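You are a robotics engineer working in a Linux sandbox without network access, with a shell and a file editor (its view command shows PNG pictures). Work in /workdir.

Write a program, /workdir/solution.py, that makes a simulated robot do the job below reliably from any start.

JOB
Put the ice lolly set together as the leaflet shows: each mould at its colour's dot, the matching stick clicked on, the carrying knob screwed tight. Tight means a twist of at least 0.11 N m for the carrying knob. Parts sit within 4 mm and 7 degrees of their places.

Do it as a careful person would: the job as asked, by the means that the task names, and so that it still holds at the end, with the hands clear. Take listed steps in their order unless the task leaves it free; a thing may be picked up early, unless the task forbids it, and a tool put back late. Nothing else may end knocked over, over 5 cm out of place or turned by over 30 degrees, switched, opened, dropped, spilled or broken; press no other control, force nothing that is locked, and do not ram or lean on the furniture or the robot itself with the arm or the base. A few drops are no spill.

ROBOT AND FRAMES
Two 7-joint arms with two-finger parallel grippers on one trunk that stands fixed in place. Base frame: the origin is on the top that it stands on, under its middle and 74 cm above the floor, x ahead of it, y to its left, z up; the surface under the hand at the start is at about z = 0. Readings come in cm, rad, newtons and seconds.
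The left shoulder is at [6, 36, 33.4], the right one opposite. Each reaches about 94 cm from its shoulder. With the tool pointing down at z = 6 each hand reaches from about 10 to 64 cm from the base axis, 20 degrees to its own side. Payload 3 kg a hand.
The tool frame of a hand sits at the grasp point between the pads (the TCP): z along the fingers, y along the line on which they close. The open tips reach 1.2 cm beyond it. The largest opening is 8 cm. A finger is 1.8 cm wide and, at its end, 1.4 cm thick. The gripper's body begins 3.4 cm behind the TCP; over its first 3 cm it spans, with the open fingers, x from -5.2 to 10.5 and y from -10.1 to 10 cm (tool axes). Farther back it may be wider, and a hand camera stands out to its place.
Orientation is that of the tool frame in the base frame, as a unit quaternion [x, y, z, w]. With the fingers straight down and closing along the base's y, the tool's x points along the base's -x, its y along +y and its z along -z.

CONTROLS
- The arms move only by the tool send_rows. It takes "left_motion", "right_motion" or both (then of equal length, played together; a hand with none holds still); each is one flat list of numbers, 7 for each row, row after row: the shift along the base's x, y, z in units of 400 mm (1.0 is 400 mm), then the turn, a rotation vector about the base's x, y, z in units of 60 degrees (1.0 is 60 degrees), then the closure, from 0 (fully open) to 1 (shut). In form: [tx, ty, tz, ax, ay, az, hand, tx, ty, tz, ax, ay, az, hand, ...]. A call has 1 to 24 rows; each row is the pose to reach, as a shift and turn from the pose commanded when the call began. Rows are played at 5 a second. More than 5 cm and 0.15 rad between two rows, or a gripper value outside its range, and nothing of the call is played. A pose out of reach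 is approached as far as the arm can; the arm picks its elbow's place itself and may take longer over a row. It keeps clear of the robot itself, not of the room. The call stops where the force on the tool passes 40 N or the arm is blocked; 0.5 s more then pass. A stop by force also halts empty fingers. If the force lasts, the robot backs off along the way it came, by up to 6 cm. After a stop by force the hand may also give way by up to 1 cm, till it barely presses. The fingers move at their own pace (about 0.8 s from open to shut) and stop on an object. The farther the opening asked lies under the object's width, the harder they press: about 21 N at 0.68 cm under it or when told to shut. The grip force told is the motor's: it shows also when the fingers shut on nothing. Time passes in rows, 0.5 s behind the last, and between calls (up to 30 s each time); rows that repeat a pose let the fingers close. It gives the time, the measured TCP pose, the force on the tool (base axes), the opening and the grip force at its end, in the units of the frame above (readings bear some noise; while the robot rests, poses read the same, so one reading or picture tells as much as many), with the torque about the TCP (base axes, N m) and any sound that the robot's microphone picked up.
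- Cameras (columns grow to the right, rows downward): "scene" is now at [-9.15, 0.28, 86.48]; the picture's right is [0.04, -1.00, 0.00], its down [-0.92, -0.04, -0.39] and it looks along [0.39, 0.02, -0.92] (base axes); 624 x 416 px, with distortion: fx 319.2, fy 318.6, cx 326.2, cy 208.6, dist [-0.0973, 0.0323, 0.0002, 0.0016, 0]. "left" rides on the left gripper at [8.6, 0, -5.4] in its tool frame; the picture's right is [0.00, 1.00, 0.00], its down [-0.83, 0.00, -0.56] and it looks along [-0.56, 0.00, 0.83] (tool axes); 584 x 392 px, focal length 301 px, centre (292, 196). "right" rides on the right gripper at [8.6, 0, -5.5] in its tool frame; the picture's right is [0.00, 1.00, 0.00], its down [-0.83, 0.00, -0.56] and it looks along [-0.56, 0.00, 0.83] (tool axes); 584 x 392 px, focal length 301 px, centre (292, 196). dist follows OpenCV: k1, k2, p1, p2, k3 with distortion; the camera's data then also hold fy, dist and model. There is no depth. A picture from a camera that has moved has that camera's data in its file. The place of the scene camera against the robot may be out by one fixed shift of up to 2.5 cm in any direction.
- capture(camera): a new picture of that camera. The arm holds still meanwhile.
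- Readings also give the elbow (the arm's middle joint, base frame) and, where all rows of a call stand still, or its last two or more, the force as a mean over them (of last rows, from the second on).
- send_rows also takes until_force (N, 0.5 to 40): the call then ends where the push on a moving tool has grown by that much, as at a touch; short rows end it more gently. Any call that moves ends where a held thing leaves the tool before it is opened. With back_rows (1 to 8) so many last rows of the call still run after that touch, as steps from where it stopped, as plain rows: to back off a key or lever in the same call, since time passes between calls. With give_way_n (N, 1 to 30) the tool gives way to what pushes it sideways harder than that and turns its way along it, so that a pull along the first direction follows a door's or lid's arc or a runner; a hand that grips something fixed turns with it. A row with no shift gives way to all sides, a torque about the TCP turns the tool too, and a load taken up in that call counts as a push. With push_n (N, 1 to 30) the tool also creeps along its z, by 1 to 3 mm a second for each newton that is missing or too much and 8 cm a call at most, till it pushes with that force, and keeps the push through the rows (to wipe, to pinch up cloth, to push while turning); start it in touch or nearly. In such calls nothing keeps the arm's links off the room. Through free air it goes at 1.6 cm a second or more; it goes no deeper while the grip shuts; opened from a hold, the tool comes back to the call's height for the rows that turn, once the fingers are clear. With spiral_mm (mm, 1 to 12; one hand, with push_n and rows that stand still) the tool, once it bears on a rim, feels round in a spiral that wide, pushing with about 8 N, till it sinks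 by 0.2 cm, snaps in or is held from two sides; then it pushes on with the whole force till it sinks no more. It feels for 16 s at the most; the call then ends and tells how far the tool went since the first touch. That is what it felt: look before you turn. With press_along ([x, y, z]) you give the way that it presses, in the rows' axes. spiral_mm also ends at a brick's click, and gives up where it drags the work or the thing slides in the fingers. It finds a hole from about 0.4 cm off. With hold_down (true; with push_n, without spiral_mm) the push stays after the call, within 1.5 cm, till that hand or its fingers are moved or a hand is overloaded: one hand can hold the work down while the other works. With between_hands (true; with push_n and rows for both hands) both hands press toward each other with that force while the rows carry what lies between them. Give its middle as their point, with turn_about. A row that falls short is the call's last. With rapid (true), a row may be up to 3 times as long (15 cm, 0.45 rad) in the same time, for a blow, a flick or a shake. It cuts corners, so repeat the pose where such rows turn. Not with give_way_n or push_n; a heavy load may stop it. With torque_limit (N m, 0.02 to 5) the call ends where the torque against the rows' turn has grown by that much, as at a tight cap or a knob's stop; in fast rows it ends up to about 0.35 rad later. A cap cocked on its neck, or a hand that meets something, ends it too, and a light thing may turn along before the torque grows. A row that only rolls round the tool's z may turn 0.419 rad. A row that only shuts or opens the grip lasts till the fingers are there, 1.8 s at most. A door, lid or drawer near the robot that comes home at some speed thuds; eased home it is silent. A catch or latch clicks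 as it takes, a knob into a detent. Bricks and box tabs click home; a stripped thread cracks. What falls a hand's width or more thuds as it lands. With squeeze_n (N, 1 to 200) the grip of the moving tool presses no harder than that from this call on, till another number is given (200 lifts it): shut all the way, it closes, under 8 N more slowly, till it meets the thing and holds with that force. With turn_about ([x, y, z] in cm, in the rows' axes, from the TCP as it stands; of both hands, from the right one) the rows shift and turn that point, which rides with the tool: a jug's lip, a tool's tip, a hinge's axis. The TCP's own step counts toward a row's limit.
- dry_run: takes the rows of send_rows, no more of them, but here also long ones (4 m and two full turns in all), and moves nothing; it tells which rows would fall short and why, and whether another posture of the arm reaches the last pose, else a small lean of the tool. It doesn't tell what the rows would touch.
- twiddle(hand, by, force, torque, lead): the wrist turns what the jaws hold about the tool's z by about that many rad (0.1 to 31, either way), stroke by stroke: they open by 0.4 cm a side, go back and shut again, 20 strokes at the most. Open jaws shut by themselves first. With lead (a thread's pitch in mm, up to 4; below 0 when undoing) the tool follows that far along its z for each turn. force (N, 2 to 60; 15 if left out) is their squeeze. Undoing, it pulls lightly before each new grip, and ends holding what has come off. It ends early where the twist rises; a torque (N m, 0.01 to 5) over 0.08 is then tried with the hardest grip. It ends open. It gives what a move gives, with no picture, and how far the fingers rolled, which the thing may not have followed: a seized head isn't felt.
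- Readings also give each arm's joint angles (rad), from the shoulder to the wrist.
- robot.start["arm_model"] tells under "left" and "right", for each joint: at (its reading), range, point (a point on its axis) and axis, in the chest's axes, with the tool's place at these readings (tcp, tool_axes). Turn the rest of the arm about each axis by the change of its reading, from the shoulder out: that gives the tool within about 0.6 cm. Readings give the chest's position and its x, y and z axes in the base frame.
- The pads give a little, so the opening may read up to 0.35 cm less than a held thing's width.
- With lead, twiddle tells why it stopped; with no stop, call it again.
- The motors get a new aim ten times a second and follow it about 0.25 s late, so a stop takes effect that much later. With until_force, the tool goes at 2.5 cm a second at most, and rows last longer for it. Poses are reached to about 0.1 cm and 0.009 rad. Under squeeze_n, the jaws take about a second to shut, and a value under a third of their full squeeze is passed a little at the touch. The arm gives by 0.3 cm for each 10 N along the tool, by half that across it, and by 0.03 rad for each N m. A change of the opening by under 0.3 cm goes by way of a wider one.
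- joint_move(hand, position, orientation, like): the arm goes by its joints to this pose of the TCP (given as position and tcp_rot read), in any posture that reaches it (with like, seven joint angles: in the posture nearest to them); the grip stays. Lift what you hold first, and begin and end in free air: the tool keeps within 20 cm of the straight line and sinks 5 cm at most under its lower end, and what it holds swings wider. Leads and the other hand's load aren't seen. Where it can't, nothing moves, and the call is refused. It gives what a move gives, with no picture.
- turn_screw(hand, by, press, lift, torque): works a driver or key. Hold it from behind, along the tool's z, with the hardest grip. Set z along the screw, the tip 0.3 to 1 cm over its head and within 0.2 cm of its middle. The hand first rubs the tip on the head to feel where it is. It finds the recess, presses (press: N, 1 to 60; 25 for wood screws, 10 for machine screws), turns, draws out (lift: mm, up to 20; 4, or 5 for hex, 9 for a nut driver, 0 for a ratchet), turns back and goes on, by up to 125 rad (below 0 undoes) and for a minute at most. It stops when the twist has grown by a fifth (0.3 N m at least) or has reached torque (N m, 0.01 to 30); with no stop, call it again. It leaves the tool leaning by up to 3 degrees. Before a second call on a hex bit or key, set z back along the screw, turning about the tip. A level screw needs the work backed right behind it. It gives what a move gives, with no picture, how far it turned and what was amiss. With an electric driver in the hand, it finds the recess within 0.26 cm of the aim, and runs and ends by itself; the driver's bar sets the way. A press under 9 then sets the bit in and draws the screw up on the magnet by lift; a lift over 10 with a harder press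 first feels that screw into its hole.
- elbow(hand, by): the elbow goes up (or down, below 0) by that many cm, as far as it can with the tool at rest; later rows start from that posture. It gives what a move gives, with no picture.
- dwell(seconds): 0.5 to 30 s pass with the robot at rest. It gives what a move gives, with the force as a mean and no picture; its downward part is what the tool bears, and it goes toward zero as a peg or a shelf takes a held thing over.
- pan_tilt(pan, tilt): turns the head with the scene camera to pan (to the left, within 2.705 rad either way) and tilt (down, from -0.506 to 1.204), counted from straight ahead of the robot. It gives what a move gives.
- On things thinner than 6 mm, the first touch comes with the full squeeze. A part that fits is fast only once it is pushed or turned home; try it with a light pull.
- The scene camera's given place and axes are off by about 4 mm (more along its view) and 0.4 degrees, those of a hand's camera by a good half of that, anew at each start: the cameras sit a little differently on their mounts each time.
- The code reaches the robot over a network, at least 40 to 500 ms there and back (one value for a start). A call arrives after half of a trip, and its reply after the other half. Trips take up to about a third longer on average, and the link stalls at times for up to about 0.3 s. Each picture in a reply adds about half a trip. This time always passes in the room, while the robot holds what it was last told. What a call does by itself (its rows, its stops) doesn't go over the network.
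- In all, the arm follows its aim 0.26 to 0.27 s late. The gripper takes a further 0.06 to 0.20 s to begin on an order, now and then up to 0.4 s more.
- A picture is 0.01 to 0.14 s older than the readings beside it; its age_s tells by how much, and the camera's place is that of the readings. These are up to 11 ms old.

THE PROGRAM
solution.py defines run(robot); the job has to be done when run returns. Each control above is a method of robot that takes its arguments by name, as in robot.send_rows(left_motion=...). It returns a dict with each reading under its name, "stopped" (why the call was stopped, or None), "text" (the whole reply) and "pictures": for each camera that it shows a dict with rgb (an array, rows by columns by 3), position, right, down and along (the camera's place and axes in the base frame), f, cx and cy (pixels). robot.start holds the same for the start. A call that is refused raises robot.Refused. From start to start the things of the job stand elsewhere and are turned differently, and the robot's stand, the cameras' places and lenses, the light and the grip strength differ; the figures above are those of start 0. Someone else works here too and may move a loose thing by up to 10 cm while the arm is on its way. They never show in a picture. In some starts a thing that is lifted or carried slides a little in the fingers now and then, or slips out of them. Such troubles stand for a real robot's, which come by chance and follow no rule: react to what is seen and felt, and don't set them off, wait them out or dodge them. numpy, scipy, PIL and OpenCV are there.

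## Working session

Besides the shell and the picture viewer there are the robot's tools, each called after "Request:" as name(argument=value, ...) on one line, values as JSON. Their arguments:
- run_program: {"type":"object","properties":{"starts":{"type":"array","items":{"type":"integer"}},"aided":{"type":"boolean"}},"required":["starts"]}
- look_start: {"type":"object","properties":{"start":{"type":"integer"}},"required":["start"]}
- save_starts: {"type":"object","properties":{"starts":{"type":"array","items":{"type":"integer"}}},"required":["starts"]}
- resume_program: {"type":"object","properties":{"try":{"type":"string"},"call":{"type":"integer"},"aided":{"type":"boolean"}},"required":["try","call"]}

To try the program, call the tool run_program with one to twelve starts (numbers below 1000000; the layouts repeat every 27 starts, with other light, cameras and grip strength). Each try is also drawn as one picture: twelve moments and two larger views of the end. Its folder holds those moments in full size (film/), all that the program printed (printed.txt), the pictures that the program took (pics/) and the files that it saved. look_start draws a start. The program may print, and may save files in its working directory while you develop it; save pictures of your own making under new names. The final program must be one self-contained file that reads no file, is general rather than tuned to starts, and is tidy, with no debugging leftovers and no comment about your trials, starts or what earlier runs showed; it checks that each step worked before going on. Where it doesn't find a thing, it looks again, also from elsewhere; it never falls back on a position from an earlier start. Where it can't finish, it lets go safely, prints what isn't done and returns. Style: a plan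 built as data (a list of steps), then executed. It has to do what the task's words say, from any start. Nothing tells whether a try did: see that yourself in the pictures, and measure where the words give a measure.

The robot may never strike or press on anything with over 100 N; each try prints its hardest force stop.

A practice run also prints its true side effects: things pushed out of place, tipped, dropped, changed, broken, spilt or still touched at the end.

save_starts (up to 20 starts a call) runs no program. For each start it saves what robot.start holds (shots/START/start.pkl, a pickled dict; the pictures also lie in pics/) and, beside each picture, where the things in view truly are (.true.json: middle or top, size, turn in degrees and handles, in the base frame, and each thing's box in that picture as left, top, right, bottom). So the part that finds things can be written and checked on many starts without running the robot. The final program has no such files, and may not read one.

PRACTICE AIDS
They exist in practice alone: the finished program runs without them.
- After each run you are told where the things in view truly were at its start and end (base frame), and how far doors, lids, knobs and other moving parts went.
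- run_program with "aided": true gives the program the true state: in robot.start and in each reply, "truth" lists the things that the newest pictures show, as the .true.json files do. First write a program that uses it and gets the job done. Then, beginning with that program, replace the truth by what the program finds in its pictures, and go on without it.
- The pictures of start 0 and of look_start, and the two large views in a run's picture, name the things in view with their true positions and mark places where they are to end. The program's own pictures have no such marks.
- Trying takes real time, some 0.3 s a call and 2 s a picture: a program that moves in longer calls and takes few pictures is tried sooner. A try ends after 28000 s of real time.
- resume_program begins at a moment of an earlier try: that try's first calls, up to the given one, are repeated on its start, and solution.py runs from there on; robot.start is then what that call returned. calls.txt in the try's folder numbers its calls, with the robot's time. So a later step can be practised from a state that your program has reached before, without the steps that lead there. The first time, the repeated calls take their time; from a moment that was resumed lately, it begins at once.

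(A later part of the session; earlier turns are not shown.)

```bash
cd /workdir; cat src/50_finding.py src/55_scene.py
```

```text
# ----------------------------------------------------------------------------
# Finding things in a set of pictures.
# ----------------------------------------------------------------------------

class Volume:
    """A grid of points and what each picture shows at them."""

    def __init__(self, views, low, high, step, solids=None):
        self.views, self.low, self.step = views, np.array(low, float), step
        self.points = np.stack(np.meshgrid(*[np.arange(a, b, step, dtype=np.float32) for a, b in zip(low, high)],
                                           indexing="ij"), -1)
        self.pixels, self.shown = [], []
        for view in views:
            pixels, depth = view.project(self.points)
            shown = view.frames(pixels) & (depth > 3) & (sample(view.unmasked(), pixels) > 0.9)
            if solids:
                shown[shown] = ~solids.hides(view.eye(), self.points[shown])
            self.pixels.append(np.float32(pixels[shown]))
            self.shown.append(shown)
        self.count = np.sum(self.shown, 0)

    def gather(self, image_of, blur, combine=np.add):
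        """The sum, or another combination, of one image for each picture."""
        result = np.zeros(self.count.shape, np.float32)
        for view, pixels, shown in zip(self.views, self.pixels, self.shown):
            image = cv2.GaussianBlur(image_of(view), (0, 0), blur)
            result[shown] = combine(result[shown], sample(image, pixels))
        return result

    def somewhere(self, image_of, blur=1.5):
        """High where at least one picture has it, and a half where none sees the point."""
        return np.where(self.count > 0, self.gather(image_of, blur, np.maximum), 0.5).astype(np.float32)

    def scan(self, values, centres, turns, probes):
        """The mean of values at the probes, for each centre and each turn of the probes about it."""
        strides = np.array([values.shape[1] * values.shape[2], values.shape[2], 1])
        offsets = (np.rint(apply(turns, probes) / self.step) @ strides).astype(np.int32)
        bases = (np.rint((centres - self.low) / self.step) @ strides).astype(np.int32)
        return np.array([values.take(base + offsets, mode="clip").mean(-1) for base in bases])


def lattice(xs, ys, zs):
    return np.array(list(itertools.product(xs, ys, zs)), float)


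def best_of(scores, centres, turns):
    centre, which = np.unravel_index(scores.argmax(), scores.shape)
    return shift(centres[centre]) @ turns[which], scores.max()


def find_rack(views):
    """The rack: a white plate with wood around it and a dot of each colour at its place."""
    top = Volume(views, (-8, -48, RACK_TOP), (70, 48, RACK_TOP + 0.1), 0.3)
    white = top.somewhere(lambda view: view.map("white"), 0.7)
    wood = top.somewhere(lambda view: view.map("wood"), 0.7)
    centres = top.points[40:-40:2, 40:-40:2][white[40:-40:2, 40:-40:2] > 0.4]
    if not len(centres):
        return None
    turns = turn(2, np.radians(np.arange(0, 360, 4)))
    scores = (top.scan(white - wood, centres, turns, lattice((-10.4, -3.6, 3.6, 10.4), (-5.9, 0, 5.9), [0]))
              + top.scan(wood, centres, turns, lattice((-12.4, 12.4), (-5, 0, 5), [0])))
    dots = 0
    for colour in COLOURS:
        share = top.gather(lambda view: view.map(colour), 0.7) / (top.count + 1)
        dots = dots + top.scan(np.minimum(share, 0.5) / 3, centres, turns, RACK_DOTS[colour][None] * [1, 1, 0])
    centre, which = np.unravel_index((scores + 3 * dots).argmax(), scores.shape)
    return shift(centres[centre] * [1, 1, 0]) @ turns[which] if dots[centre, which] > 0.4 else None


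def dot_edges(views, rack, solids, reach):
    edges = [Edges(view, DOTS[colour], colour, rack, solids, reach) for view in views for colour in COLOURS]
    return [found for found in edges if len(found.points) > 8 and found.weights.mean() > 0.5]


def calibrate(views, lenses, rack, solids):
    """Fits the rack's pose and the cameras' seats on their mounts to the dots; gives that pose."""
    spread = np.concatenate([ON_TABLE] + [MOUNT_SPREAD] * len(lenses))
    for reach in (0.8, 0.4, 0.2, 0.15):
        edges, seats = dot_edges(views, rack, solids, reach), [lens.offset for lens in lenses]

        def misses(step):
            for lens, seat, part in zip(lenses, seats, step[6:].reshape(-1, 6)):
                lens.offset = nudged(seat, part)
            moved = nudged(rack, step[:6])
            return np.concatenate([found.misses(moved) for found in edges])

        prior = np.concatenate([np.zeros(6)] + [difference(seat, np.eye(4)) for seat in seats])
        step = settle(lambda steps: np.array([misses(step) for step in steps]),
                      np.concatenate([found.weights for found in edges]), spread, prior, max(0.6, 4 * reach))
        misses(step)
        rack = nudged(rack, step[:6])
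    return rack


def find_table(views):
    """Where the wood ends at the back, at the right and at the left."""
    top = Volume(views, (0, -90, 0), (95, 90, 0.1), 0.25)
    wood = top.gather(lambda view: view.map("wood"), 0.7, np.maximum)[..., 0]
    seen = top.count[..., 0] > 0

    def end(axis, sign, beyond):
        share = (wood.sum(1 - axis) / (seen.sum(1 - axis) + 20))[::sign]
        places = np.moveaxis(top.points[..., 0, axis], axis, 0)[::sign, 0]
        drop = np.convolve(share, np.repeat([-1, 1], 6), "same")
        return places[np.argmax(drop * (sign * places > beyond))]

    return end(0, 1, 55), end(1, -1, 48), end(1, 1, 45)


def find_stand(volume, taken, low, high):
    """The drying stand: a grey plate with wood to be seen around it, its middle between low and high."""
    grey = 1 - volume.somewhere(lambda view: view.map("wood"))
    grey *= volume.somewhere(lambda view: np.maximum(view.map("white"), view.map("any")))
    centres = volume.points[:, :, round(STAND_TOP / volume.step)]
    centres = centres[grey[:, :, round(STAND_TOP / volume.step)] > 0.6]
    centres = centres[(taken.distances(centres).min(-1) > 6) & ((centres[:, :2] > low) & (centres[:, :2] < high)).all(1)]
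    if not len(centres):
        return None
    turns = turn(2, np.radians(np.arange(0, 180, 4)))
    inside = lattice(np.linspace(-11.3, 11.3, 7), np.linspace(-7.3, 7.3, 5), [0])
    around = np.concatenate([lattice(np.linspace(-11, 11, 6), (-10.3, 10.3), [0]),
                             lattice((-14.3, 14.3), np.linspace(-7, 7, 4), [0])])
    scores = volume.scan(grey, centres, turns, inside) - 0.6 * volume.scan(grey, centres, turns, around)
    T, score = best_of(scores, centres * [1, 1, 0], turns)
    return fit(volume.views, [(STAND, "white")], T, taken, ON_TABLE, (1.5, 1.0, 0.5, 0.3))[0] if score > 0.55 else None


def find_leaflet(volume, rack):
    """The leaflet: a large sloping face behind the rack, through which no wood is seen."""
    solid = 1 - volume.somewhere(lambda view: view.map("wood"))
    other = volume.somewhere(lambda view: 1 - view.map("paper"))
    centres = lattice(np.arange(round(rack[0, 3]) + 16, 75), np.arange(-30, 31), [0])
    turns = turn(2, np.radians(np.arange(-114, -65, 3)))
    slope = LEAFLET_TOP - LEAFLET_FOOT
    face = np.array([LEAFLET_FOOT + up * slope + [x, 0, 0]
                     for up in (0.04, 0.12, 0.3, 0.6) for x in np.linspace(-19.8, 19.8, 9)])
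    before = lattice(np.linspace(-19, 19, 9), [LEAFLET_FOOT[1] - 1.5], [0])
    ends, beside = (np.array([LEAFLET_FOOT + up * slope + [x, 0, 0] for up in (0.03, 0.1, 0.2, 0.3) for x in (-out, out)])
                    for out in (19.8, 22.4))
    scores = sum(weight * volume.scan(values, centres, turns, points) for weight, values, points in (
        (1, solid, face), (-0.6, other, face), (0.5, other, before), (1, solid, ends), (-0.5, solid, beside)))
    T, _ = best_of(scores, centres, turns)
    return fit(volume.views, [(LEAFLET, "paper")], T, Boxes(), ON_TABLE, (1.5, 1.0, 0.6))[0]


def find_heaps(volume, left_edge):
    """Boxes for the large patches of colour on the table, such as clothes."""
    heaps = Boxes()
    layer = round(2 / volume.step)
    for colour in COLOURS:
        share = volume.gather(lambda view: view.map(colour), 1.5)[:, :, layer] / np.maximum(volume.count[:, :, layer], 1)
        patches = ndimage.binary_opening((share > 0.55) & (volume.points[:, :, layer, 1] < left_edge - 1), np.ones((5, 5)))
        labels, count = ndimage.label(patches)
        for label in range(1, count + 1):
            xy = volume.points[:, :, layer, :2][labels == label]
            if len(xy) * volume.step ** 2 > 80:
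                variances, axes = np.linalg.eigh(np.cov(xy.T))
                a, b = 2 * np.sqrt(variances)
                spans = [(-u * a, u * a, -v * b, v * b, 0, top)
                         for u, v, top in ((0.85, 0.35, 4), (0.35, 0.85, 4), (0.62, 0.62, 8.5))]
                heaps += Boxes.spanning(*spans).at(flat_pose(*xy.mean(0), np.arctan2(axes[1, 0], axes[0, 0])))
    return heaps


def spread_out(points, count):
    chosen = [points[0]]
    distance = np.full(len(points), np.inf)
    for _ in range(count - 1):
        distance = np.minimum(distance, length(points - chosen[-1]))
        chosen.append(points[distance.argmax()])
    return np.array(chosen)


@functools.cache
def probes(shape):
    """Points within a shape, and points a little outside it."""
    points = lattice(*[np.arange(-reach, reach + 0.01, 0.15) for reach in (3.9, 3.0, 6.3)])
    distance = shape.boxes.distances(points).min(-1)
    return spread_out(points[distance < -0.12], 36), spread_out(points[np.abs(distance - 0.9) < 0.1], 44)


def presence(volume, colour, solids):
    """The share of the pictures that show a colour at each point.

    Those that cannot tell count less: another part is in front or, for white, no wood is behind.
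    """
    if colour == "white":
        unclear = {view: view.covered(solids) for view in volume.views}
    else:
        unclear = {view: np.maximum(view.map("any") - view.map(colour), 0) for view in volume.views}
    hits = volume.gather(lambda view: view.specks(colour) * (1 - unclear[view]), 0.7)
    return (hits + 0.1) / (volume.count - 0.7 * volume.gather(unclear.get, 0.7) + 0.4)


def sightings(volume, agreement, most=3):
    """The places where the pictures agree best."""
    strength = ndimage.gaussian_filter(agreement ** 3 * (volume.count > 1), 1.2 / volume.step, mode="constant")
    places, least = [], max(0.006, 0.1 * strength.max())
    while len(places) < most and strength.max() > least:
        places.append(volume.points.reshape(-1, 3)[strength.argmax()])
        strength[length((volume.points - places[-1]) * [1, 1, 0.5]) < 5.5] = 0
    return places


def lowest(shape, T):
    return apply(T, shape.points)[..., 2].min(-1)


def unlike(shape, A, B):
    """How far the points of a shape lie apart in two poses, whichever way round it is."""
    points = shape.boxes.corners().reshape(-1, 3) * ([0, 0, 1] if shape.is_round else 1)
    return np.minimum(*[length(apply(A, points * [s, s, 1]) - apply(B, points)).max(-1) for s in (1, -1)])


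def guesses(volume, values, shape, centres, turns, most):
    """The most promising poses of a shape, all different."""
    inside, outside = probes(shape)
    scores = volume.scan(values, centres, turns, inside) - 0.7 * volume.scan(values, centres, turns, outside)
    scores[centres[:, 2:] + lowest(shape, turns) < -0.6] = -1
    centre, which = np.unravel_index(np.argsort(-scores, None)[:400], scores.shape)
    poses, chosen = shift(centres[centre]) @ turns[which], []
    while len(poses) and len(chosen) < most:
        chosen.append(poses[0])
        poses = poses[unlike(shape, poses, poses[0]) > 2.2]
    return chosen


def stood_up(shape, T):
    """The nearest pose in which a shape stands upright, on the table or in a holder."""
    height = min(shape.heights, key=lambda height: abs(height - T[2, 3]))
    return flat_pose(T[0, 3], T[1, 3], np.arctan2(T[1, 0], T[0, 0]), height)


def stands(shape, T):
    distance, angle = apart(T, stood_up(shape, T))
    return distance < 0.3 and angle < 0.045


def fit_part(views, part, T, solids, reaches=(0.8, 0.5, 0.3, 0.2, 0.15)):
    """A part's pose near T, and how well it matches.  A pose within another thing matches less."""
    solids, outlines, found = solids.near(T[:3, 3], 40), part.outlines(part.colour), []
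    if T[2, 2] > 0.9995:
        found.append(fit(views, outlines[-1:], T, solids, UPRIGHT, reaches) + (0.0,))
        T, reaches = found[0][0], reaches[1:]
    found.append(fit(views, outlines, T, solids, ANY_POSE, reaches) + (0.03 * len(found),))
    T, edges, _ = max(found, key=lambda one: match(one[1]) - one[2])
    points = apply(T, probes(part.shape)[0])
    if T[2, 2] > 0.97:
        points = points[points[:, 2] > T[2, 3] + 1.2]
    within = (solids.distances(points).min(-1, initial=9) < -0.15).mean()
    return T, match(edges) - within - 0.3 * max(0, -0.3 - lowest(part.shape, T))


def find_part(views, part, place, solids, upright):
    """The best pose of a part near a place, upright or lying anyhow; its match; the views used."""
    steps, count = np.arange(-3, 3.1), 1 if part.shape.is_round else 6
    if upright:
        turns, most = turn(2, np.arange(2 * count) * np.pi / (2 * count)), 1
        offsets = lattice(steps * 0.7, steps * 0.7, part.shape.heights)
    else:
        turns = frame_along(sphere_points(130), EX)[:, None] @ turn(2, np.arange(count) * np.pi / count)
        turns, most = turns.reshape(-1, 4, 4), 8
        offsets = lattice(steps, steps, np.arange(1.3, 6.5) + max(0, place[2] - 7))
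    views = sorted((view for view in views if view.frames(view.project(place)[0], -10)),
                   key=lambda view: length(view.eye() - place))[:6]
    volume = Volume(views, (*place[:2] - 9, -1), (*place[:2] + 9, 17), 0.45, solids.near(place, 12))
    values = presence(volume, part.colour, solids) ** 1.5
    poses = guesses(volume, values, part.shape, place * [1, 1, 0] + offsets, turns, most)
    if len(poses) > 3:
        rough = [fit_part(views, part, T, solids, (1.2, 0.8, 0.5)) for T in poses]
        poses = [T for T, _ in sorted(rough, key=lambda one: -one[1])[:3]]
    return max((fit_part(views, part, T, solids) + (views,) for T in poses), key=lambda one: one[1])
# ----------------------------------------------------------------------------
# What is known of the room.
# ----------------------------------------------------------------------------

HEAD = Boxes.spanning((-5.3, 5.3, -5.3, 5.3, 0, 8), (-11, 7.5, -3, 3, 7, 12), (-12, 2.2, -2.5, 2.5, 10, 95))
UNSEEN = Boxes.spanning((16, 100, -100, 100, 0, 27))
GOOD_MATCH, POOR_MATCH = 0.6, 0.3


class Scene:
    def __init__(self, start):
        self.rack, self.stand, self.leaflet = Thing("rack", RACK), Thing("stand", STAND), Thing("leaflet", LEAFLET)
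        parts = [Part(f"{colour} {kind}", shape, colour, shift(RACK_SLOTS[colour] + height * EZ))
                 for kind, shape, height in (("mould", MOULD, 4.5), ("stick", STICK, 7.6)) for colour in COLOURS]
        self.parts = {part.name: part for part in parts + [Part("knob", KNOB, "white", shift(0, 0, 11.0))]}
        self.head = HEAD.at(turn(2, start["head pan, tilt"][0]))
        arms = [Arm(start["arm_model"][name], start["chest position"]) for name in HANDS]
        self.feet = joined(arm.foot + column(5.8, -33, 0).at(shift(arm.shoulder)) for arm in arms)
        self.back, self.right, self.left = 66.0, -52.0, 50.0
        self.heaps, self.unseen, self.outdated = Boxes(), UNSEEN, True

    def furniture(self):
        """The table, the walls with the window's sill and handle, and the large things on it."""
        back, right = self.back + 0.8, self.right - 1.5
        room = Boxes.spanning((-100, 100, -100, 100, -10, 0), (back, 110, -100, 100, 0, 200),
                              (-100, 100, -110, right, 0, 200), (back - 6.5, back, -100, 100, 17, 25),
                              (back - 7, back, -100, 100, 52, 72))
        return room + self.head + joined(thing.solids() for thing in (self.rack, self.stand, self.leaflet))

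    def solids(self, without=()):
        loose = [part.solids() for part in self.parts.values() if part not in without]
        return self.furniture() + self.unseen + joined(loose + [self.heaps] * (self.heaps not in without))

    def in_rack(self, without=()):
        return joined(part.solids() for part in self.parts.values() if part.is_set and part not in without)

    def lying_near(self, part):
        """The parts that lie so near a part that they may touch it, the nearest first."""
        distances = {other: length(other.pose[:3, 3] - part.pose[:3, 3])
                     for other in self.parts.values() if other.lies() and other is not part}
        return [other for other in sorted(distances, key=distances.get) if distances[other] < 10]

    def off_seat(self, part, T):
        return unlike(part.shape, T, self.rack.pose @ part.seat)

    def move_rack(self, T):
        for part in self.parts.values():
            if part.is_set:
                part.pose = T @ inverse(self.rack.pose) @ part.pose
        self.rack.pose = T

    def find_furniture(self, views):
        self.back, self.right, self.left = find_table(views)
        volume = Volume(views, (-5, -80, 0), (85, 80, 20), 1.0)
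        self.leaflet.pose = find_leaflet(volume, self.rack.pose)
        self.stand.pose = find_stand(volume, self.rack.solids() + self.leaflet.solids() + self.feet,
                                     (8, self.right + 6), (self.back - 6, self.left - 6))
        self.heaps, self.unseen = find_heaps(volume, self.left), Boxes()

    def find_parts(self, views, wanted):
        """Looks for upright parts first, since they hide and explain much of the rest."""
        fixed = self.furniture() + self.heaps + self.feet
        volume = Volume(views, (-8, self.right, 0.5), (self.back, self.left + 12, 13), 1.0, fixed[1:])
        free = fixed.distances(volume.points).min(-1) > 0.3
        agreement = {colour: presence(volume, colour, fixed) * free for colour in {part.colour for part in wanted}}
        for upright in (True, False):
            for part in wanted:
                twins = joined(other.solids() for other in self.parts.values()
                               if other is not part and other.colour == part.colour and other.match > GOOD_MATCH)
                apart_from_twins = twins.distances(volume.points).min(-1, initial=9) > 1.5
                for place in sightings(volume, agreement[part.colour] * apart_from_twins):
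                    if part.match < GOOD_MATCH + 0.08:
                        self.find_near(views, part, place, upright)

    def find_near(self, views, part, place, upright):
        doubtful = [other for other in self.parts.values() if other is part or other.match < GOOD_MATCH]
        found = find_part(views, part, place, self.solids(doubtful), upright)
        if found[1] > max(part.match, POOR_MATCH):
            part.pose, part.match, part.views = found
```

```bash
cd /workdir; cat src/60_robot.py src/65_planning.py
```

```text
# ----------------------------------------------------------------------------
# Driving the robot.
# ----------------------------------------------------------------------------

RESTING = np.array([0.0, -0.6, 0.0, 1.9, 0.0, 1.6, 0.0])
EMPTY = 0.08


class Trouble(Exception):
    """Something went other than planned."""


class NoWay(Trouble):
    """An arm cannot get to where it should; nothing else has happened."""


class Hand:
    """One arm with its gripper and camera, as last read.

    aim is the pose last commanded; held is the pose of the load in the tool's frame, and
    release the opening that lets go of it.
    """

    def __init__(self, name, start):
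        self.name, self.lens = name, Lens()
        self.arm = Arm(start["arm_model"][name], np.array(start["chest position"]))
        self.read(start)
        self.aim, self.closure = self.tool, 0.0
        self.load, self.held, self.release = None, np.eye(4), WIDEST
        self.barred = []

    def read(self, reply):
        self.q = np.array(reply[self.name + "_joint angles"])
        self.tool = pose(Rotation.from_quat(reply[self.name + "_tcp_rot"]).as_matrix(),
                         reply[self.name + "_position"])
        self.opening = reply[self.name + "_opening"]
        self.torque = np.array(reply[self.name + "_wrist_torque"])

    def lag(self, goal):
        """The shift that is missing from the tool to a pose."""
        return (goal - self.tool)[:3, 3]

    def room_to_roll(self):
        """How far the last joint lets the tool turn anticlockwise and clockwise."""
        return (self.q[6] - self.arm.low[6], self.arm.high[6] - self.q[6])[::int(self.arm.mirror)]

    def carried(self, without=None):
        """The gripper and its load, in the tool's frame."""
        boxes = gripper(self.opening)
        return boxes if self.load in (None, without) else boxes + self.load.shape.boxes.at(self.held)

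    def outline(self, without=None):
        """The arm and all it carries as boxes, for telling what they hide."""
        frames = self.arm.frames(self.q)
        links = Boxes(frames[BALL_LINK] @ shift(self.arm.ball_places), np.outer(BALL_RADIUS, [0.9] * 3))
        return links + self.arm.foot + self.carried(without).at(self.tool)

    def unbarred(self, q):
        """Which postures are unlike those that the arm would not go to."""
        return np.abs(q[:, None] - np.reshape(self.barred, (-1, 7))).max(-1).min(-1, initial=9) > 0.2


class Robot:
    """Moves the two hands clear of each other and of what the scene holds."""

    def __init__(self, link, scene):
        self.link, self.scene = link, scene
        self.hands = [Hand(name, link.start) for name in HANDS]
        self.dice, self.sounds, self.stopped = np.random.default_rng(0), [], ""

    def other(self, hand):
        return self.hands[hand is self.hands[0]]

    def holder(self, part):
        return next((hand for hand in self.hands if hand.load is part), None)

    def call(self, control, **arguments):
        reply = getattr(self.link, control)(**arguments)
        for hand in self.hands:
            hand.read(reply)
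        self.sounds.append(str(reply.get("heard")))
        self.stopped = reply["stopped"] or ""
        for hand in self.hands:
            if hand.load and hand.opening < EMPTY:
                hand.load, self.scene.outdated = None, True
                for either in self.hands:
                    either.aim = either.tool
                raise Trouble("it slipped out of the fingers")
        return reply

    def picture(self, hand, of_load=None):
        picture = self.link.capture(camera=hand.name)["pictures"][hand.name]
        return View(picture, hand.tool, hand.lens, joined(either.outline(of_load) for either in self.hands))

    def space(self, hand, carried, other_at=RESTING, without=()):
        """The hand's space with the other arm in some posture, or with only that arm's root."""
        other = self.other(hand)
        solids = self.scene.solids(without) + other.arm.foot
        frames = other.arm.frames(RESTING if other_at is None else other_at)
        if other_at is None:
            return Space(hand.arm, carried, solids, other.arm.balls(frames)[ROOT_BALLS])
        return Space(hand.arm, carried, solids + other.carried().at(frames[6]), other.arm.balls(frames))

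    def travel(self, hand, goal, tool=None):
        """Goes through free air to a posture; tool is the exact pose wanted there.

        Where the robot will not take a leg, other and roomier ways are tried.
        """
        barred = []
        for margin in TRAVEL_MARGIN * np.array([1, 2.5, 4, 2.5, 1.5, 1]):
            space = self.space(hand, hand.carried(), self.other(hand).q)
            way = space.route(hand.q, goal, self.dice, margin, barred)
            if way is None and not barred:
                break
            for q in [q for a, b in zip([hand.q] + way, way) for q in space.legs(a, b)] if way else []:
                if not self.swing(hand, q, tool if q is way[-1] and tool is not None else hand.arm.tool(q)):
                    barred.append((hand.q + q) / 2)
                    break
                if q is way[-1]:
                    return
        hand.barred.append(goal)
        raise NoWay(f"no way for the {hand.name} arm")

    def swing(self, hand, q, tool):
        """Goes straight to a posture; tells whether the robot took it."""
        try:
            reply = self.call("joint_move", hand=hand.name, position=tool[:3, 3].tolist(), like=q.tolist(),
                              orientation=Rotation.from_matrix(tool[:3, :3]).as_quat().tolist())
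        except self.link.Refused:
            return False
        hand.aim = hand.tool if reply["stopped"] else tool
        if reply["stopped"]:
            self.scene.outdated = True
            raise Trouble(f"the {hand.name} arm was stopped on its way")
        return np.abs(hand.q - q).max() < 0.4

    def rest(self, hand):
        """Takes an arm up and back; if the other arm bars its way, that one goes first."""
        if np.abs(hand.q - RESTING).max() > 0.15:
            try:
                self.travel(hand, RESTING)
            except NoWay:
                self.travel(self.other(hand), RESTING)
                self.travel(hand, RESTING)

    def go(self, hand, goal, tool=None):
        """Travels with the other arm out of the way."""
        self.rest(self.other(hand))
        self.travel(hand, goal, tool)

    def rows(self, hand, poses, **options):
        """Plays poses as rows; tells whether they ran to their end."""
        steps = difference(hand.aim, np.array(poses))
        rows = np.column_stack([steps / np.repeat([40.0, np.pi / 3], 3), np.full(len(steps), hand.closure)])
        reply = self.call("send_rows", **{hand.name + "_motion": rows.ravel().tolist()}, **options)
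        fell_short = any("out of reach" in key for key in reply) and length(hand.lag(poses[-1])) > 0.3
        if fell_short or "measured" in self.stopped:
            hand.aim = hand.tool
        elif reply["stopped"]:
            share = -hand.lag(hand.aim) @ steps[-1, :3] / (steps[-1, :3] @ steps[-1, :3] + 1e-9)
            hand.aim = nudged(hand.aim, share * steps[-1])
        else:
            hand.aim = poses[-1]
        return not (reply["stopped"] or fell_short)

    def glide(self, hand, goal, step=1.5, **options):
        """Moves the tool in a straight line and lets it come to rest; tells whether it got there."""
        move = difference(hand.aim, goal)
        count = int(max(length(move[:3]) / step, length(move[3:]) / 0.08)) + 1
        poses = list(nudged(hand.aim, np.linspace(0, 1, count + 1)[1:, None] * move)) + [goal]
        return all(self.rows(hand, poses[first:first + 24], **options) for first in range(0, len(poses), 24))

    def roll(self, hand, angle, advance=0.0, **options):
        """Turns the tool clockwise about its own axis while it goes ahead along it."""
        shares = np.linspace(0, 1, int(abs(angle) / 0.3) + 2)[1:]
        return self.rows(hand, hand.aim @ turn(2, angle * shares) @ shift(np.outer(shares, advance * EZ)), **options)

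    def jaws(self, hand, opening, **options):
        hand.closure = float(np.clip(1 - opening / WIDEST, 0, 1))
        self.rows(hand, [hand.aim], **options)
# ----------------------------------------------------------------------------
# Choosing grips.  Costs are in no unit: 0 is as easy as can be, 2 is about
# the bother of passing a part to the other hand.
# ----------------------------------------------------------------------------

HOVER, RISE, PASSING_COST = 5.0, 8.0, 2.0
MEETING_PLACES = np.array([(34, -12, 26), (34, 12, 26), (38, 0, 36)], float)

# Where a shape may be held: the point, the axis along which the fingers close, the width
# there, the cost, and by how many degrees the pads may be askew and still get a hold.
GRIP_SITES = {
    MOULD: [((0, 0, 3.6), EY, 2.5, 0.0, 30), ((0, 0, 3.6), EX, 4.5, 0.6, 15),
            ((0, 0, -1.6), EY, 2.15, 0.2, 30), ((0, 0, -1.6), EX, 4.15, 0.3, 15)],
    STICK: [((0, 0, 3.3), EY, 1.2, 0.0, 45), ((0, 0, 3.1), EX, 2.2, 0.7, 30),
            ((0, 0, -2.0), EY, 0.3, 0.1, 45), ((0, 0, -3.4), EY, 0.3, 0.2, 45),
            ((0, 0, -2.0), EX, 1.2, 0.3, 30), ((0, 0, -3.4), EX, 1.2, 0.4, 30),
            ((0, 0, 1.1), EY, 3.2, 1.5, 15), ((0, 0, 1.1), EX, 5.4, 1.5, 15),
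            ((-2.25, 0, 0.8), EZ, 1.0, 1.0, 30), ((2.25, 0, 0.8), EZ, 1.0, 1.0, 30),
            ((0, -1.35, 1.1), EZ, 0.4, 0.5, 45), ((0, 1.35, 1.1), EZ, 0.4, 0.5, 45)],
    KNOB: [((0, 0, 4.4), EY, 3.1, 0.0, 0), ((0, 0, 0.3), EY, 1.2, 0.2, 45), ((0, 0, -2.3), EY, 1.2, 0.3, 45)]}

# tool is in the part's frame; short is how far the TCP stays back from the point that is held.
GRIP = np.dtype([("tool", float, (4, 4)), ("width", float), ("opening", float), ("short", float),
                 ("cost", float), ("play", float), ("number", int)])

# The hand hovers in that posture; brushes tells whether the fingers may touch a part that lies beside.
Pick = namedtuple("Pick", "hand grip posture way_out brushes")


def swept(tool, opening):
    """The gripper on its way in to a pose."""
    return [gripper(opening).at(backed(tool, by)) for by in (0, HOVER / 2, HOVER)]


def least_gap(solids, sweep):
    return np.min([solids.gap(boxes, 1.5) for boxes in sweep], 0)


def tightness(gap, least=0.1):
    return np.where(gap < least, np.inf, 2.5 * np.maximum(0.8 - gap, 0))


@functools.cache
def grips_of(shape):
    """All the grips with the pads flat on a shape."""
    grips = []
    for point, axis, width, cost, play in GRIP_SITES[shape]:
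        ahead = EX if axis is EZ else -EZ
        site = pose(np.stack([np.cross(axis, ahead), axis, ahead], -1), point)
        for pitch, flip, short in itertools.product(np.radians(np.arange(0, 360, 15)), (0, np.pi), (0, 0.5, 0.9)):
            tool = backed(site @ turn(1, pitch) @ turn(2, flip), short)
            if least_gap(shape.boxes, swept(tool, width + 1.4) + [gripper(width + 0.3).at(tool)]) > 0.05:
                for spin in np.radians(np.arange(0, 180, 30) if shape.is_round else [0]):
                    grips.append((turn(2, spin) @ tool, width, width + 1.4, short, cost + 1.6 * short,
                                  np.radians(play + 1), len(grips)))
    return np.array(grips, GRIP).view(np.recarray)


@functools.cache
def askew_grips(shape):
    """The grips, and the same turned a little off.  Closing the pads squares the part up again."""
    spins = np.concatenate([[0 * EX]] + [ring(np.radians(15 * k), 0, 4 + 4 * k)[:, [0, 2, 1]] for k in (1, 2, 3)])
    number, which = np.nonzero(length(spins) < grips_of(shape).play[:, None])
    grips, angle = grips_of(shape)[number], length(spins[which])
    contact = shift(np.outer(grips.short, EZ))
    grips.tool = grips.tool @ contact @ pose(rotation_of(spins[which])) @ inverse(contact)
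    grips.opening = np.minimum(grips.opening + 2.2 * angle, WIDEST - 0.1)
    grips.cost += 2.2 * angle / np.sqrt(grips.play)
    return grips


@functools.cache
def room_for(shape, number):
    """Which grips leave room for the other hand to take the grip of that number."""
    grips = grips_of(shape)
    return least_gap(joined(swept(grips.tool[number], grips.opening[number])), swept(grips.tool, grips.opening)) > 0.8


class Planner:
    def __init__(self, robot):
        self.robot, self.scene = robot, robot.scene

    def reach(self, hand, paths, without=(), other_at=RESTING):
        q, cost = self.robot.space(hand, GRIPPER_BODY, other_at, without).reach(paths)
        return q, np.where(hand.unbarred(q), cost, np.inf)

    def settings(self, hand, part, grips, openings):
        """For each grip: the cost of setting the part in, the posture above its seat, and that seat."""
        count = 6 if part.shape.is_round else 2
        seats = part.seat @ turn(2, np.arange(count) * 2 * np.pi / count)
        tools = (self.scene.rack.pose @ seats @ grips[:, None]).reshape(-1, 4, 4)
        lean = np.arccos(np.clip(-tools[:, 2, 2], -1, 1))
        cost = np.where(lean < (0.4 if part.shape.is_round else 1.1), lean + lean ** 2, np.inf)
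        near = self.scene.solids([part]).near(tools[0, :3, 3], 35)
        some = np.flatnonzero(cost < np.inf)
        opening = np.repeat(openings, count)[some]
        sweep = swept(tools[some], opening) + [gripper(opening).at(raised(tools[some], by)) for by in (2, RISE / 2)]
        cost[some] += tightness(least_gap(near, sweep), 0.25)
        some, q = np.flatnonzero(cost < np.inf), np.zeros((len(tools), 7))
        q[some], effort = self.reach(hand, np.stack([backed(tools[some], HOVER), tools[some],
                                                     raised(tools[some], RISE)], 1), [part])
        cost[some] += effort
        best = cost.reshape(-1, count).argmin(1)
        rows = np.arange(len(grips)) * count + best
        return cost[rows], q[rows], seats[best]

    def onward(self, part):
        """For each hand: what it would cost to get the part to its seat from each of its grips."""
        grips = grips_of(part.shape)
        deep = grips[(grips.short < 0.6) & (grips.cost < 1.0)]
        setting = {hand: self.settings(hand, part, deep.tool, deep.opening)[0] for hand in self.robot.hands}
        costs = {}
        for hand, own in setting.items():
            others = setting[self.robot.other(hand)] + deep.cost
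            cost = np.full(len(grips), (own + deep.cost).min() + 2.5 * PASSING_COST)
            cost[deep.number] = np.minimum(cost[deep.number], own)
            for k in np.argsort(others)[:10]:
                cost = np.minimum(cost, np.where(room_for(part.shape, deep.number[k]), others[k] + PASSING_COST, np.inf))
            costs[hand] = cost
        return costs

    def surroundings(self, part):
        """What the fingers must not touch near a part, and the parts that lie about."""
        lying = [other for other in self.scene.parts.values() if other.lies() and other is not part]
        hard = self.scene.solids(lying + [part, self.scene.heaps]) + self.scene.feet
        floor = lowest(part.shape, part.pose)
        if 0.7 < floor < BLOCK_TOP + 0.5 and part.lies():
            hard += Boxes.spanning((-9, 9, -9, 9, 0, floor)).at(shift(part.pose[:3, 3] * [1, 1, 0]))
        return hard.near(part.pose[:3, 3], 35), joined(other.solids() for other in lying)

    def way_out(self, part, hard):
        """The shifts that free a part: out of its holder, or from under what overhangs it."""
        if not part.lies():
            return np.outer((0.25, RISE / 2, RISE), part.pose[:3, 2])
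        asides = np.concatenate([[0 * EX]] + [ring(by, 0.25) for by in (2, 4, 7, 10)])
        ways = np.stack([asides, asides + 2.5 * EZ, asides + 5.5 * EZ], 1)
        on_the_way = np.concatenate([ways[:, :1] / 2 + 0.3 * EZ, ways + 0.3 * EZ, ways + 1.5 * EZ], 1)
        moved = part.shape.boxes.at(shift(on_the_way) @ part.pose)
        gaps = np.minimum(hard.gap(moved).min(1), -0.3)
        if self.scene.stand.pose is not None and part.pose[2, 3] < STAND_TOP - 1:
            gaps += np.minimum(ABOVE_STAND.at(self.scene.stand.pose).gap(moved)[:, -1], 0)
        return ways[(gaps - 0.05 * length(asides)).argmax()]

    def pick(self, part):
        """The best way to pick a part up, or None."""
        hard, lying = self.surroundings(part)
        way_out, onward = self.way_out(part, hard), self.onward(part)
        grips = askew_grips(part.shape)
        tools = part.pose @ grips.tool
        cost = grips.cost + 0.4 * (1 + tools[:, 2, 2])
        for failed in part.failed_grips:
            distance, angle = apart(tools, failed)
            cost += 1.5 * np.exp(-(distance / 2) ** 2 - (angle / 0.5) ** 2)
        hope = cost + np.minimum(*onward.values())[grips.number]
        hope[(tools[:, 2, 2] > 0.1) | (gripper(0).at(tools).T[..., 2, 3].min(-1) < 0.5)] = np.inf
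        order, least, best = np.argsort(hope), np.inf, None
        for some in np.split(order, np.arange(150, len(order), 150)):
            if hope[some[0]] >= least - 0.1:
                break
            crowding, brushes = self.crowding(part, grips[some], hard, lying, way_out)
            for hand in self.robot.hands:
                total = cost[some] + crowding + onward[hand][grips.number[some]]
                few = np.argsort(total)[:min(50, np.sum(total < least))]
                paths = [shift(by) @ tools[some[few]] for by in way_out[::-1]] + [backed(tools[some[few]], HOVER)]
                q, effort = self.reach(hand, np.stack(paths, 1), [part])
                if len(few) and (total[few] + effort).min() < least:
                    k = (total[few] + effort).argmin()
                    least, best = total[few[k]] + effort[k], Pick(hand, grips[some[few[k]]], q[k], way_out, brushes[few[k]])
        return best

    def crowding(self, part, grips, hard, lying, way_out):
        """For each grip: the cost of too little room and of a poor view, and whether it brushes a part."""
        tools, heaps = part.pose @ grips.tool, self.scene.heaps
        cost = tightness(hard.gap(gripper(grips.opening).at(tools), 1.5))
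        some, brushes = cost < np.inf, np.zeros(len(grips), bool)
        if some.any():
            sweep = swept(tools[some], grips.opening[some])
            carried = [gripper(grips.width[some]).at(shift(by) @ tools[some]) for by in way_out]
            points = apply(part.pose, probes(part.shape)[0])
            eyes = (backed(tools[some], HOVER) @ CAMERA_MOUNT)[:, :3, 3]
            brushes[some] = least_gap(lying, sweep) < -0.1
            cost[some] = (tightness(least_gap(hard, sweep + carried)) + tightness(least_gap(lying + heaps, sweep), -0.8)
                          + np.where(least_gap(part.solids(), sweep) < 0.05, np.inf, 0)
                          + [1.5 * (hard + lying + heaps).hides(eye, points).mean() for eye in eyes])
        return cost + 3 * brushes, brushes

    def from_above(self, part, point):
        """The best hand to come straight down on a point with, and the posture and pose to hover in."""
        tools = shift(point) @ turn(1, np.pi) @ turn(2, np.arange(12) * np.pi / 6)
        options = []
        for hand in self.robot.hands:
            q, cost = self.reach(hand, np.stack([tools, backed(tools, HOVER)], 1), [part])
            options += zip(cost + 0.1 * length(q - hand.q), [hand] * len(q), q, backed(tools, HOVER))
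        best = min(options, key=lambda option: option[0])
        if best[0] == np.inf:
            raise NoWay("no arm reaches it from above")
        return best[1:]

    def passing(self, giver, opening):
        """The other hand's best grip on the giver's load, and both postures and tool poses to meet in."""
        taker, part = self.robot.other(giver), giver.load
        grips = grips_of(part.shape)
        gap = least_gap(joined(swept(inverse(giver.held), opening)), swept(grips.tool, grips.opening))
        cost = grips.cost + self.onward(part)[taker] + np.where(gap < 0.4, np.inf, 0.6 * np.maximum(2 - gap, 0))
        for k in np.argsort(cost)[:min(6, np.sum(cost < np.inf))]:
            meeting = self.meeting(giver, taker, grips[k])
            if meeting:
                return (grips[k],) + meeting
        raise Trouble("the hands cannot meet")

    def meeting(self, giver, taker, grip):
        turns = frame_along(sphere_points(60), EX)[:, None] @ turn(2, np.arange(10) * np.pi / 5)
        places = (shift(MEETING_PLACES)[:, None, None] @ turns).reshape(-1, 4, 4)
        giving, taking = places @ inverse(giver.held), places @ grip.tool
        ease = sum(tools[:, :3, 2] @ [0.1, -0.6 * np.sign(hand.arm.shoulder[1]), -0.8]
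                   for hand, tools in ((giver, giving), (taker, taking)))
        some = np.argsort(-ease)[:120]
        giving, taking = giving[some], taking[some]
        q_giver, giver_cost = self.reach(giver, np.stack([backed(giving, HOVER), giving], 1), other_at=None)
        q_taker, taker_cost = self.reach(taker, np.stack([taking, backed(taking, HOVER)], 1), other_at=None)
        cost = giver_cost + taker_cost + 0.02 * giving[:, 2, 3]
        for k in np.argsort(cost)[:30]:
            if cost[k] == np.inf:
                break
            close = taker.arm.follow(q_taker[k], taking[k])[0]
            space = Space(taker.arm, GRIPPER_BODY, GRIPPER_BODY.at(giving[k]), giver.arm.balls(giver.arm.frames(q_giver[k])))
            if (space.clearance(np.array([q_taker[k], close])).min() > 0.3
                    and self.robot.space(giver, giver.carried()).clearance(q_giver[k, None]) > TRAVEL_MARGIN):
                return q_giver[k], giving[k], q_taker[k], backed(taking[k], HOVER)
        return None
```

```bash
cd /workdir; cat src/70_looking.py src/90_plan.py
```

```text
# ----------------------------------------------------------------------------
# Looking with the hand cameras.
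# ----------------------------------------------------------------------------

# From where to where the left hand looks over its half of the table; the right does the same.
OVERVIEW = [((50, 38, 44), (48, 42, 0)), ((34, 42, 42), (24, 42, 0)),
            ((26, 14, 42), (24, 26, 0)), ((46, 6, 42), (38, 6, 0))]
FROM_ELSEWHERE = [((30, 4, 40), (10, 10, 0)), ((26, 26, 40), (46, 30, 0)), ((54, 26, 44), (64, 32, 0)),
                  ((52, 44, 40), (34, 30, 0)), ((28, 46, 42), (8, 54, 0))]
CLOSE = 22.0
SLID = np.array([0.4, 0.08, 0.3, 0.012, 0.012, 0.012])
PIVOTED = np.array([0.8, 0.12, 0.8, 0.02, 0.25, 0.02])
ASKEW = np.array([0.6, 0.3, 0.6, 0.15, 0.25, 0.15])
NEAR_BY = np.array([0.4, 0.4, 0.3, 0.06, 0.06, 0.08])
STANDING = np.array([0.4, 0.4, 0.03, 0.003, 0.003, 0.08])
IN_RACK = np.array([0.3, 0.3, 1e-3, 1e-4, 1e-4, 0.03])


def clarity(edges):
    """Like match, but for however little of the outline is in view; None if that is too little."""
    contrast = np.concatenate([np.zeros(0)] + [found.contrast for found in edges])
    return contrast.mean() if len(contrast) > 20 else None


def is_missing(seen, least):
    """Whether a clarity shows that a thing is not there, as against hidden."""
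    return seen is not None and seen < least


class Eyes:
    def __init__(self, robot):
        self.robot, self.scene = robot, robot.scene

    def look(self, hands, eyes, target, eye_costs):
        """A picture of the target from one of the eyes, or None if no hand gets there."""
        cameras = frame_along(target - eyes, EY)[:, None] @ turn(2, np.arange(12) * np.pi / 6)
        cameras[..., :3, 3] = eyes[:, None]
        tools = cameras.reshape(-1, 4, 4) @ inverse(CAMERA_MOUNT)
        options = []
        for hand in hands:
            space = self.robot.space(hand, hand.carried())
            fitting = np.flatnonzero(space.solids.gap(space.carried.at(tools)) > TRAVEL_MARGIN)
            q, index = hand.arm.postures(tools[fitting], margin=0.15)
            cost = hand.arm.awkwardness(q) + 0.2 * length(q - hand.q) + eye_costs[fitting[index] // 12]
            q, cost = q[hand.unbarred(q)], cost[hand.unbarred(q)]
            best = space.cheapest(q, cost)
            if best is not None:
                options.append((cost[best], hand, q[best]))
        for _, hand, q in sorted(options, key=lambda option: option[0]):
            with contextlib.suppress(NoWay):
                self.robot.go(hand, q)
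                return self.robot.picture(hand)
        return None

    def look_from(self, hand, eye, target):
        asides = np.concatenate([[0 * EX, 4 * EZ], ring(4, 0, 4), ring(6, 7, 4)])
        view = self.look([hand], eye + asides, np.array(target, float), 0.08 * length(asides))
        return [view] if view else []

    def look_closely(self, part):
        """A picture of a part from near by, from a side that it has not been seen from yet."""
        points, middle = apply(part.pose, probes(part.shape)[0]), part.pose[:3, 3]
        directions, solids = sphere_points(130)[:39], self.scene.solids([part]) + self.scene.feet
        costs = 1 - directions[:, 2] + [4 * solids.hides(middle + CLOSE * way, points).mean() for way in directions]
        for view in self.close_views(part):
            costs += 2 * ramp(directions @ unit(view.eye() - middle), 0.65, 1)
        return self.look(self.robot.hands, middle + CLOSE * directions, middle, costs)

    @staticmethod
    def close_views(part):
        return [view for view in part.views if length(view.eye() - part.pose[:3, 3]) < CLOSE + 4]

    def sweep(self, outlooks):
        views = []
        for hand in self.robot.hands:
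            side = np.array([1, np.sign(hand.arm.shoulder[1]), 1])
            own = [view for eye, target in outlooks for view in self.look_from(hand, side * eye, side * target)]
            if own:
                hand.lens.balance(own)
            views += own
        return views

    def view_rack(self):
        """Pictures of the rack from both of its long sides, with both hands."""
        views = []
        for hand, ahead in zip(self.robot.hands, (1, -1)):
            middle = apply(self.scene.rack.pose, [RACK_TOP * EZ])[0]
            for eye in apply(self.scene.rack.pose, [(5 * ahead, 12, 30), (-5 * ahead, -12, 30)]):
                views += self.look_from(hand, eye, middle)
        return views

    def survey(self, outlooks):
        """Finds everything anew, and learns how the cameras sit on their mounts."""
        scene, lenses = self.scene, [hand.lens for hand in self.robot.hands]
        for hand in self.robot.hands:
            self.robot.rest(hand)
        scene.unseen, scene.outdated = UNSEEN, True
        views = self.sweep(outlooks)
        rack = find_rack(views)
        if rack is None:
            views += self.sweep(FROM_ELSEWHERE)
            rack = find_rack(views)
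        if rack is None:
            raise Trouble("the rack is not to be seen")
        wanted = [part for part in scene.parts.values() if not part.is_set and not self.robot.holder(part)]
        for part in wanted:
            part.forget()
        scene.move_rack(rack)
        scene.move_rack(calibrate(views, lenses, scene.rack.pose, scene.in_rack()))
        scene.find_furniture(views)
        scene.find_parts(views, wanted)
        scene.move_rack(calibrate(views + self.view_rack(), lenses, scene.rack.pose, scene.in_rack()))
        scene.outdated = False

    def lose_track(self, thing):
        self.scene.outdated = True
        return Trouble(f"the {thing.name} is not where it was")

    def locate(self, part):
        """Makes sure of a part's pose; one that lies about is looked at from near by."""
        if part.pose is None:
            self.survey(OVERVIEW + FROM_ELSEWHERE)
        if part.pose is None:
            raise Trouble(f"the {part.name} is not to be seen")
        for _ in range(4):
            if part.match > GOOD_MATCH and (part.pose[2, 2] > 0.99 or len(self.close_views(part)) > 1):
                return
            view = self.look_closely(part)
            if view is None:
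                return
            part.views = part.views + [view]
            if len(part.views) > 1:
                part.pose, part.match = fit_part(part.views, part, part.pose, self.scene.solids([part]))
                if part.match < GOOD_MATCH:
                    self.scene.find_near(part.views, part, part.pose[:3, 3], upright=False)
                if is_missing(self.refit(part, view, NEAR_BY / 4)[1], 0.3):
                    raise self.lose_track(part)

    def refit(self, part, view, spread=NEAR_BY):
        """A part's pose in one new picture, and how clearly it is there."""
        solids = self.scene.solids([part])
        if stands(part.shape, part.pose):
            T, edges = fit([view], part.top(), stood_up(part.shape, part.pose), solids, np.minimum(spread, STANDING))
        else:
            T, edges = fit([view], part.outlines(), part.pose, solids, spread)
        return T, clarity(edges)

    def confirm(self, hand, part):
        """Updates the pose of the part that the hand hovers over; earlier pictures count if they agree."""
        view = self.robot.picture(hand)
        T, seen = self.refit(part, view)
        if seen is None:
            return
        if seen < 0.45 or unlike(part.shape, T, part.pose) > 2:
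            raise self.lose_track(part)
        if part.lies():
            agreed, edges = fit(self.close_views(part) + [view], part.outlines(), part.pose, self.scene.solids([part]))
            if (clarity([found for found in edges if found.view is view]) or 0) > seen - 0.1:
                T = agreed
        part.pose = T

    def inspect(self, hand, views, may_pivot=True):
        """Measures how the load lies in the fingers; the first view is the hand's own.

        Gives how clearly it is there, or None if too little of it would be in view.
        """
        tool, solids = views[0].given @ inverse(CAMERA_MOUNT), self.scene.furniture()

        def attempt(guess, spread, doubt):
            T, edges = fit(views, hand.load.outlines(), tool @ guess @ hand.held, solids, spread, frame=tool)
            return match(edges) - doubt, inverse(tool) @ T, clarity(edges)

        best = attempt(np.eye(4), SLID, 0)
        guesses = [(np.eye(4), PIVOTED, 0.04), (np.eye(4), ASKEW, 0.08)]
        guesses += [(turn(1, pitch) @ shift(x, 0, z), PIVOTED, 0.04 + 0.1 * abs(pitch))
                    for pitch, x, z in itertools.product((0, -0.3, 0.3, -0.6, 0.6), (-0.5, 0.5), (0, 1))]
        guesses += [(turn(axis, angle), ASKEW, 0.1) for axis in (0, 2) for angle in (-0.3, 0.3)]
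        for k, guess in enumerate(guesses if may_pivot and best[2] is not None else []):
            if k > 1 and (best[2] or 0) > 0.75:
                break
            best = max(best, attempt(*guess), key=lambda one: one[0])
        if (best[2] or 0) > (0.45 if may_pivot else 0.6):
            hand.held = best[1]
        return best[2]

    def find_rack_again(self, views, hiding):
        """Updates the rack's pose from its dots."""
        rack, edges = fit(views, [(DOTS[colour], colour) for colour in COLOURS], self.scene.rack.pose, hiding,
                          IN_RACK, (0.8, 0.4, 0.2, 0.15))
        if is_missing(clarity(edges), 0.4):
            raise self.lose_track(self.scene.rack)
        self.scene.move_rack(rack)

    def find_seat(self, hand, view, seat):
        """Where the load has to go, from a picture taken above its seat."""
        scene, part = self.scene, hand.load
        load = part.shape.boxes.at(hand.tool @ hand.held)
        if part.shape is not STICK:
            self.find_rack_again([view], scene.in_rack() + load)
            return scene.rack.pose @ seat
        with contextlib.suppress(Trouble):
            self.find_rack_again([view], scene.in_rack() + load)
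        mould = scene.parts[f"{part.colour} mould"]
        mould.pose, edges = fit([view], [(MOUTH, part.colour)], scene.rack.pose @ mould.seat,
                                scene.in_rack([mould]) + load, IN_RACK * [1, 1, 1, 1, 1, 2], (0.6, 0.4, 0.2, 0.15))
        if (clarity(edges) or 0) < 0.4:
            raise self.lose_track(mould)
        return mould.pose @ inverse(mould.seat) @ seat

    def sits_right(self, part, views):
        """Whether pictures show the part in its seat."""
        T, edges = fit(views, part.top(), part.pose, self.scene.in_rack([part]), STANDING)
        return not is_missing(clarity(edges), 0.35) and self.scene.off_seat(part, T) < 1.0

    def review(self):
        """Looks the set over; a part that is not seen in its seat is no longer taken as set."""
        scene = self.scene
        if scene.outdated:
            self.survey(OVERVIEW)
        views = self.view_rack()
        self.find_rack_again(views, scene.in_rack())
        for part in [part for part in scene.parts.values() if part.is_set and not self.sits_right(part, views)]:
            print(f"The {part.name} is not seen in its seat.")
            part.is_set, part.is_tight, scene.outdated = False, False, True
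# ----------------------------------------------------------------------------
# The job.
# ----------------------------------------------------------------------------

# A step works on a part till that part has the state named; first the parts in needs have to be set.
# The steps of one stage are those of one picture on the leaflet.
Step = namedtuple("Step", "stage text action part state needs")

ROWS = (("yellow", "orange", "red"), ("purple", "blue", "green"))
PLAN = ([Step(2 + row, f"set the {colour} mould at its dot", Worker.set_in, f"{colour} mould", "is_set", [])
         for row, colours in enumerate(ROWS) for colour in colours]
        + [Step(4 + row, f"click the {colour} stick on", Worker.set_in, f"{colour} stick", "is_set", [f"{colour} mould"])
           for row, colours in enumerate(ROWS) for colour in colours]
        + [Step(6, "start the carrying knob on its stud", Worker.set_in, "knob", "is_set", []),
           Step(6, "screw the carrying knob tight", Worker.tighten, "knob", "is_tight", ["knob"])])
ATTEMPTS, PASSES, ROUNDS = 4, 2, 3


def is_done(step, parts):
    return getattr(parts[step.part], step.state)


def attempt(text, worker, action, *arguments):
    """Whatever goes wrong is reported and the work goes on; after a surprise, with a new look round."""
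    try:
        action(*arguments)
    except Exception as trouble:
        worker.scene.outdated |= not isinstance(trouble, Trouble)
        print(f"Trying to {text}: {trouble}.")


def carry_out(step, worker):
    """Tries a step until it has been seen to work."""
    parts = worker.scene.parts
    for _ in range(ATTEMPTS):
        if not is_done(step, parts) and all(parts[name].is_set for name in step.needs):
            attempt(step.text, worker, step.action, worker, parts[step.part])


def run(robot):
    worker = Worker(robot)
    attempt("get ready", worker, worker.get_ready)
    for _ in range(ROUNDS):
        for _, steps in itertools.groupby(PLAN, lambda step: step.stage):
            for step in list(steps) * PASSES:
                carry_out(step, worker)
        attempt("free the hands", worker, worker.withdraw)
        attempt("look the set over", worker, worker.eyes.review)
        undone = [step.text for step in PLAN if not is_done(step, worker.scene.parts)]
        if not undone:
            break
    attempt("take the hands away", worker, worker.withdraw)
    print("Not done: " + "; ".join(undone) + "." if undone else "The lolly set is put together.")
```

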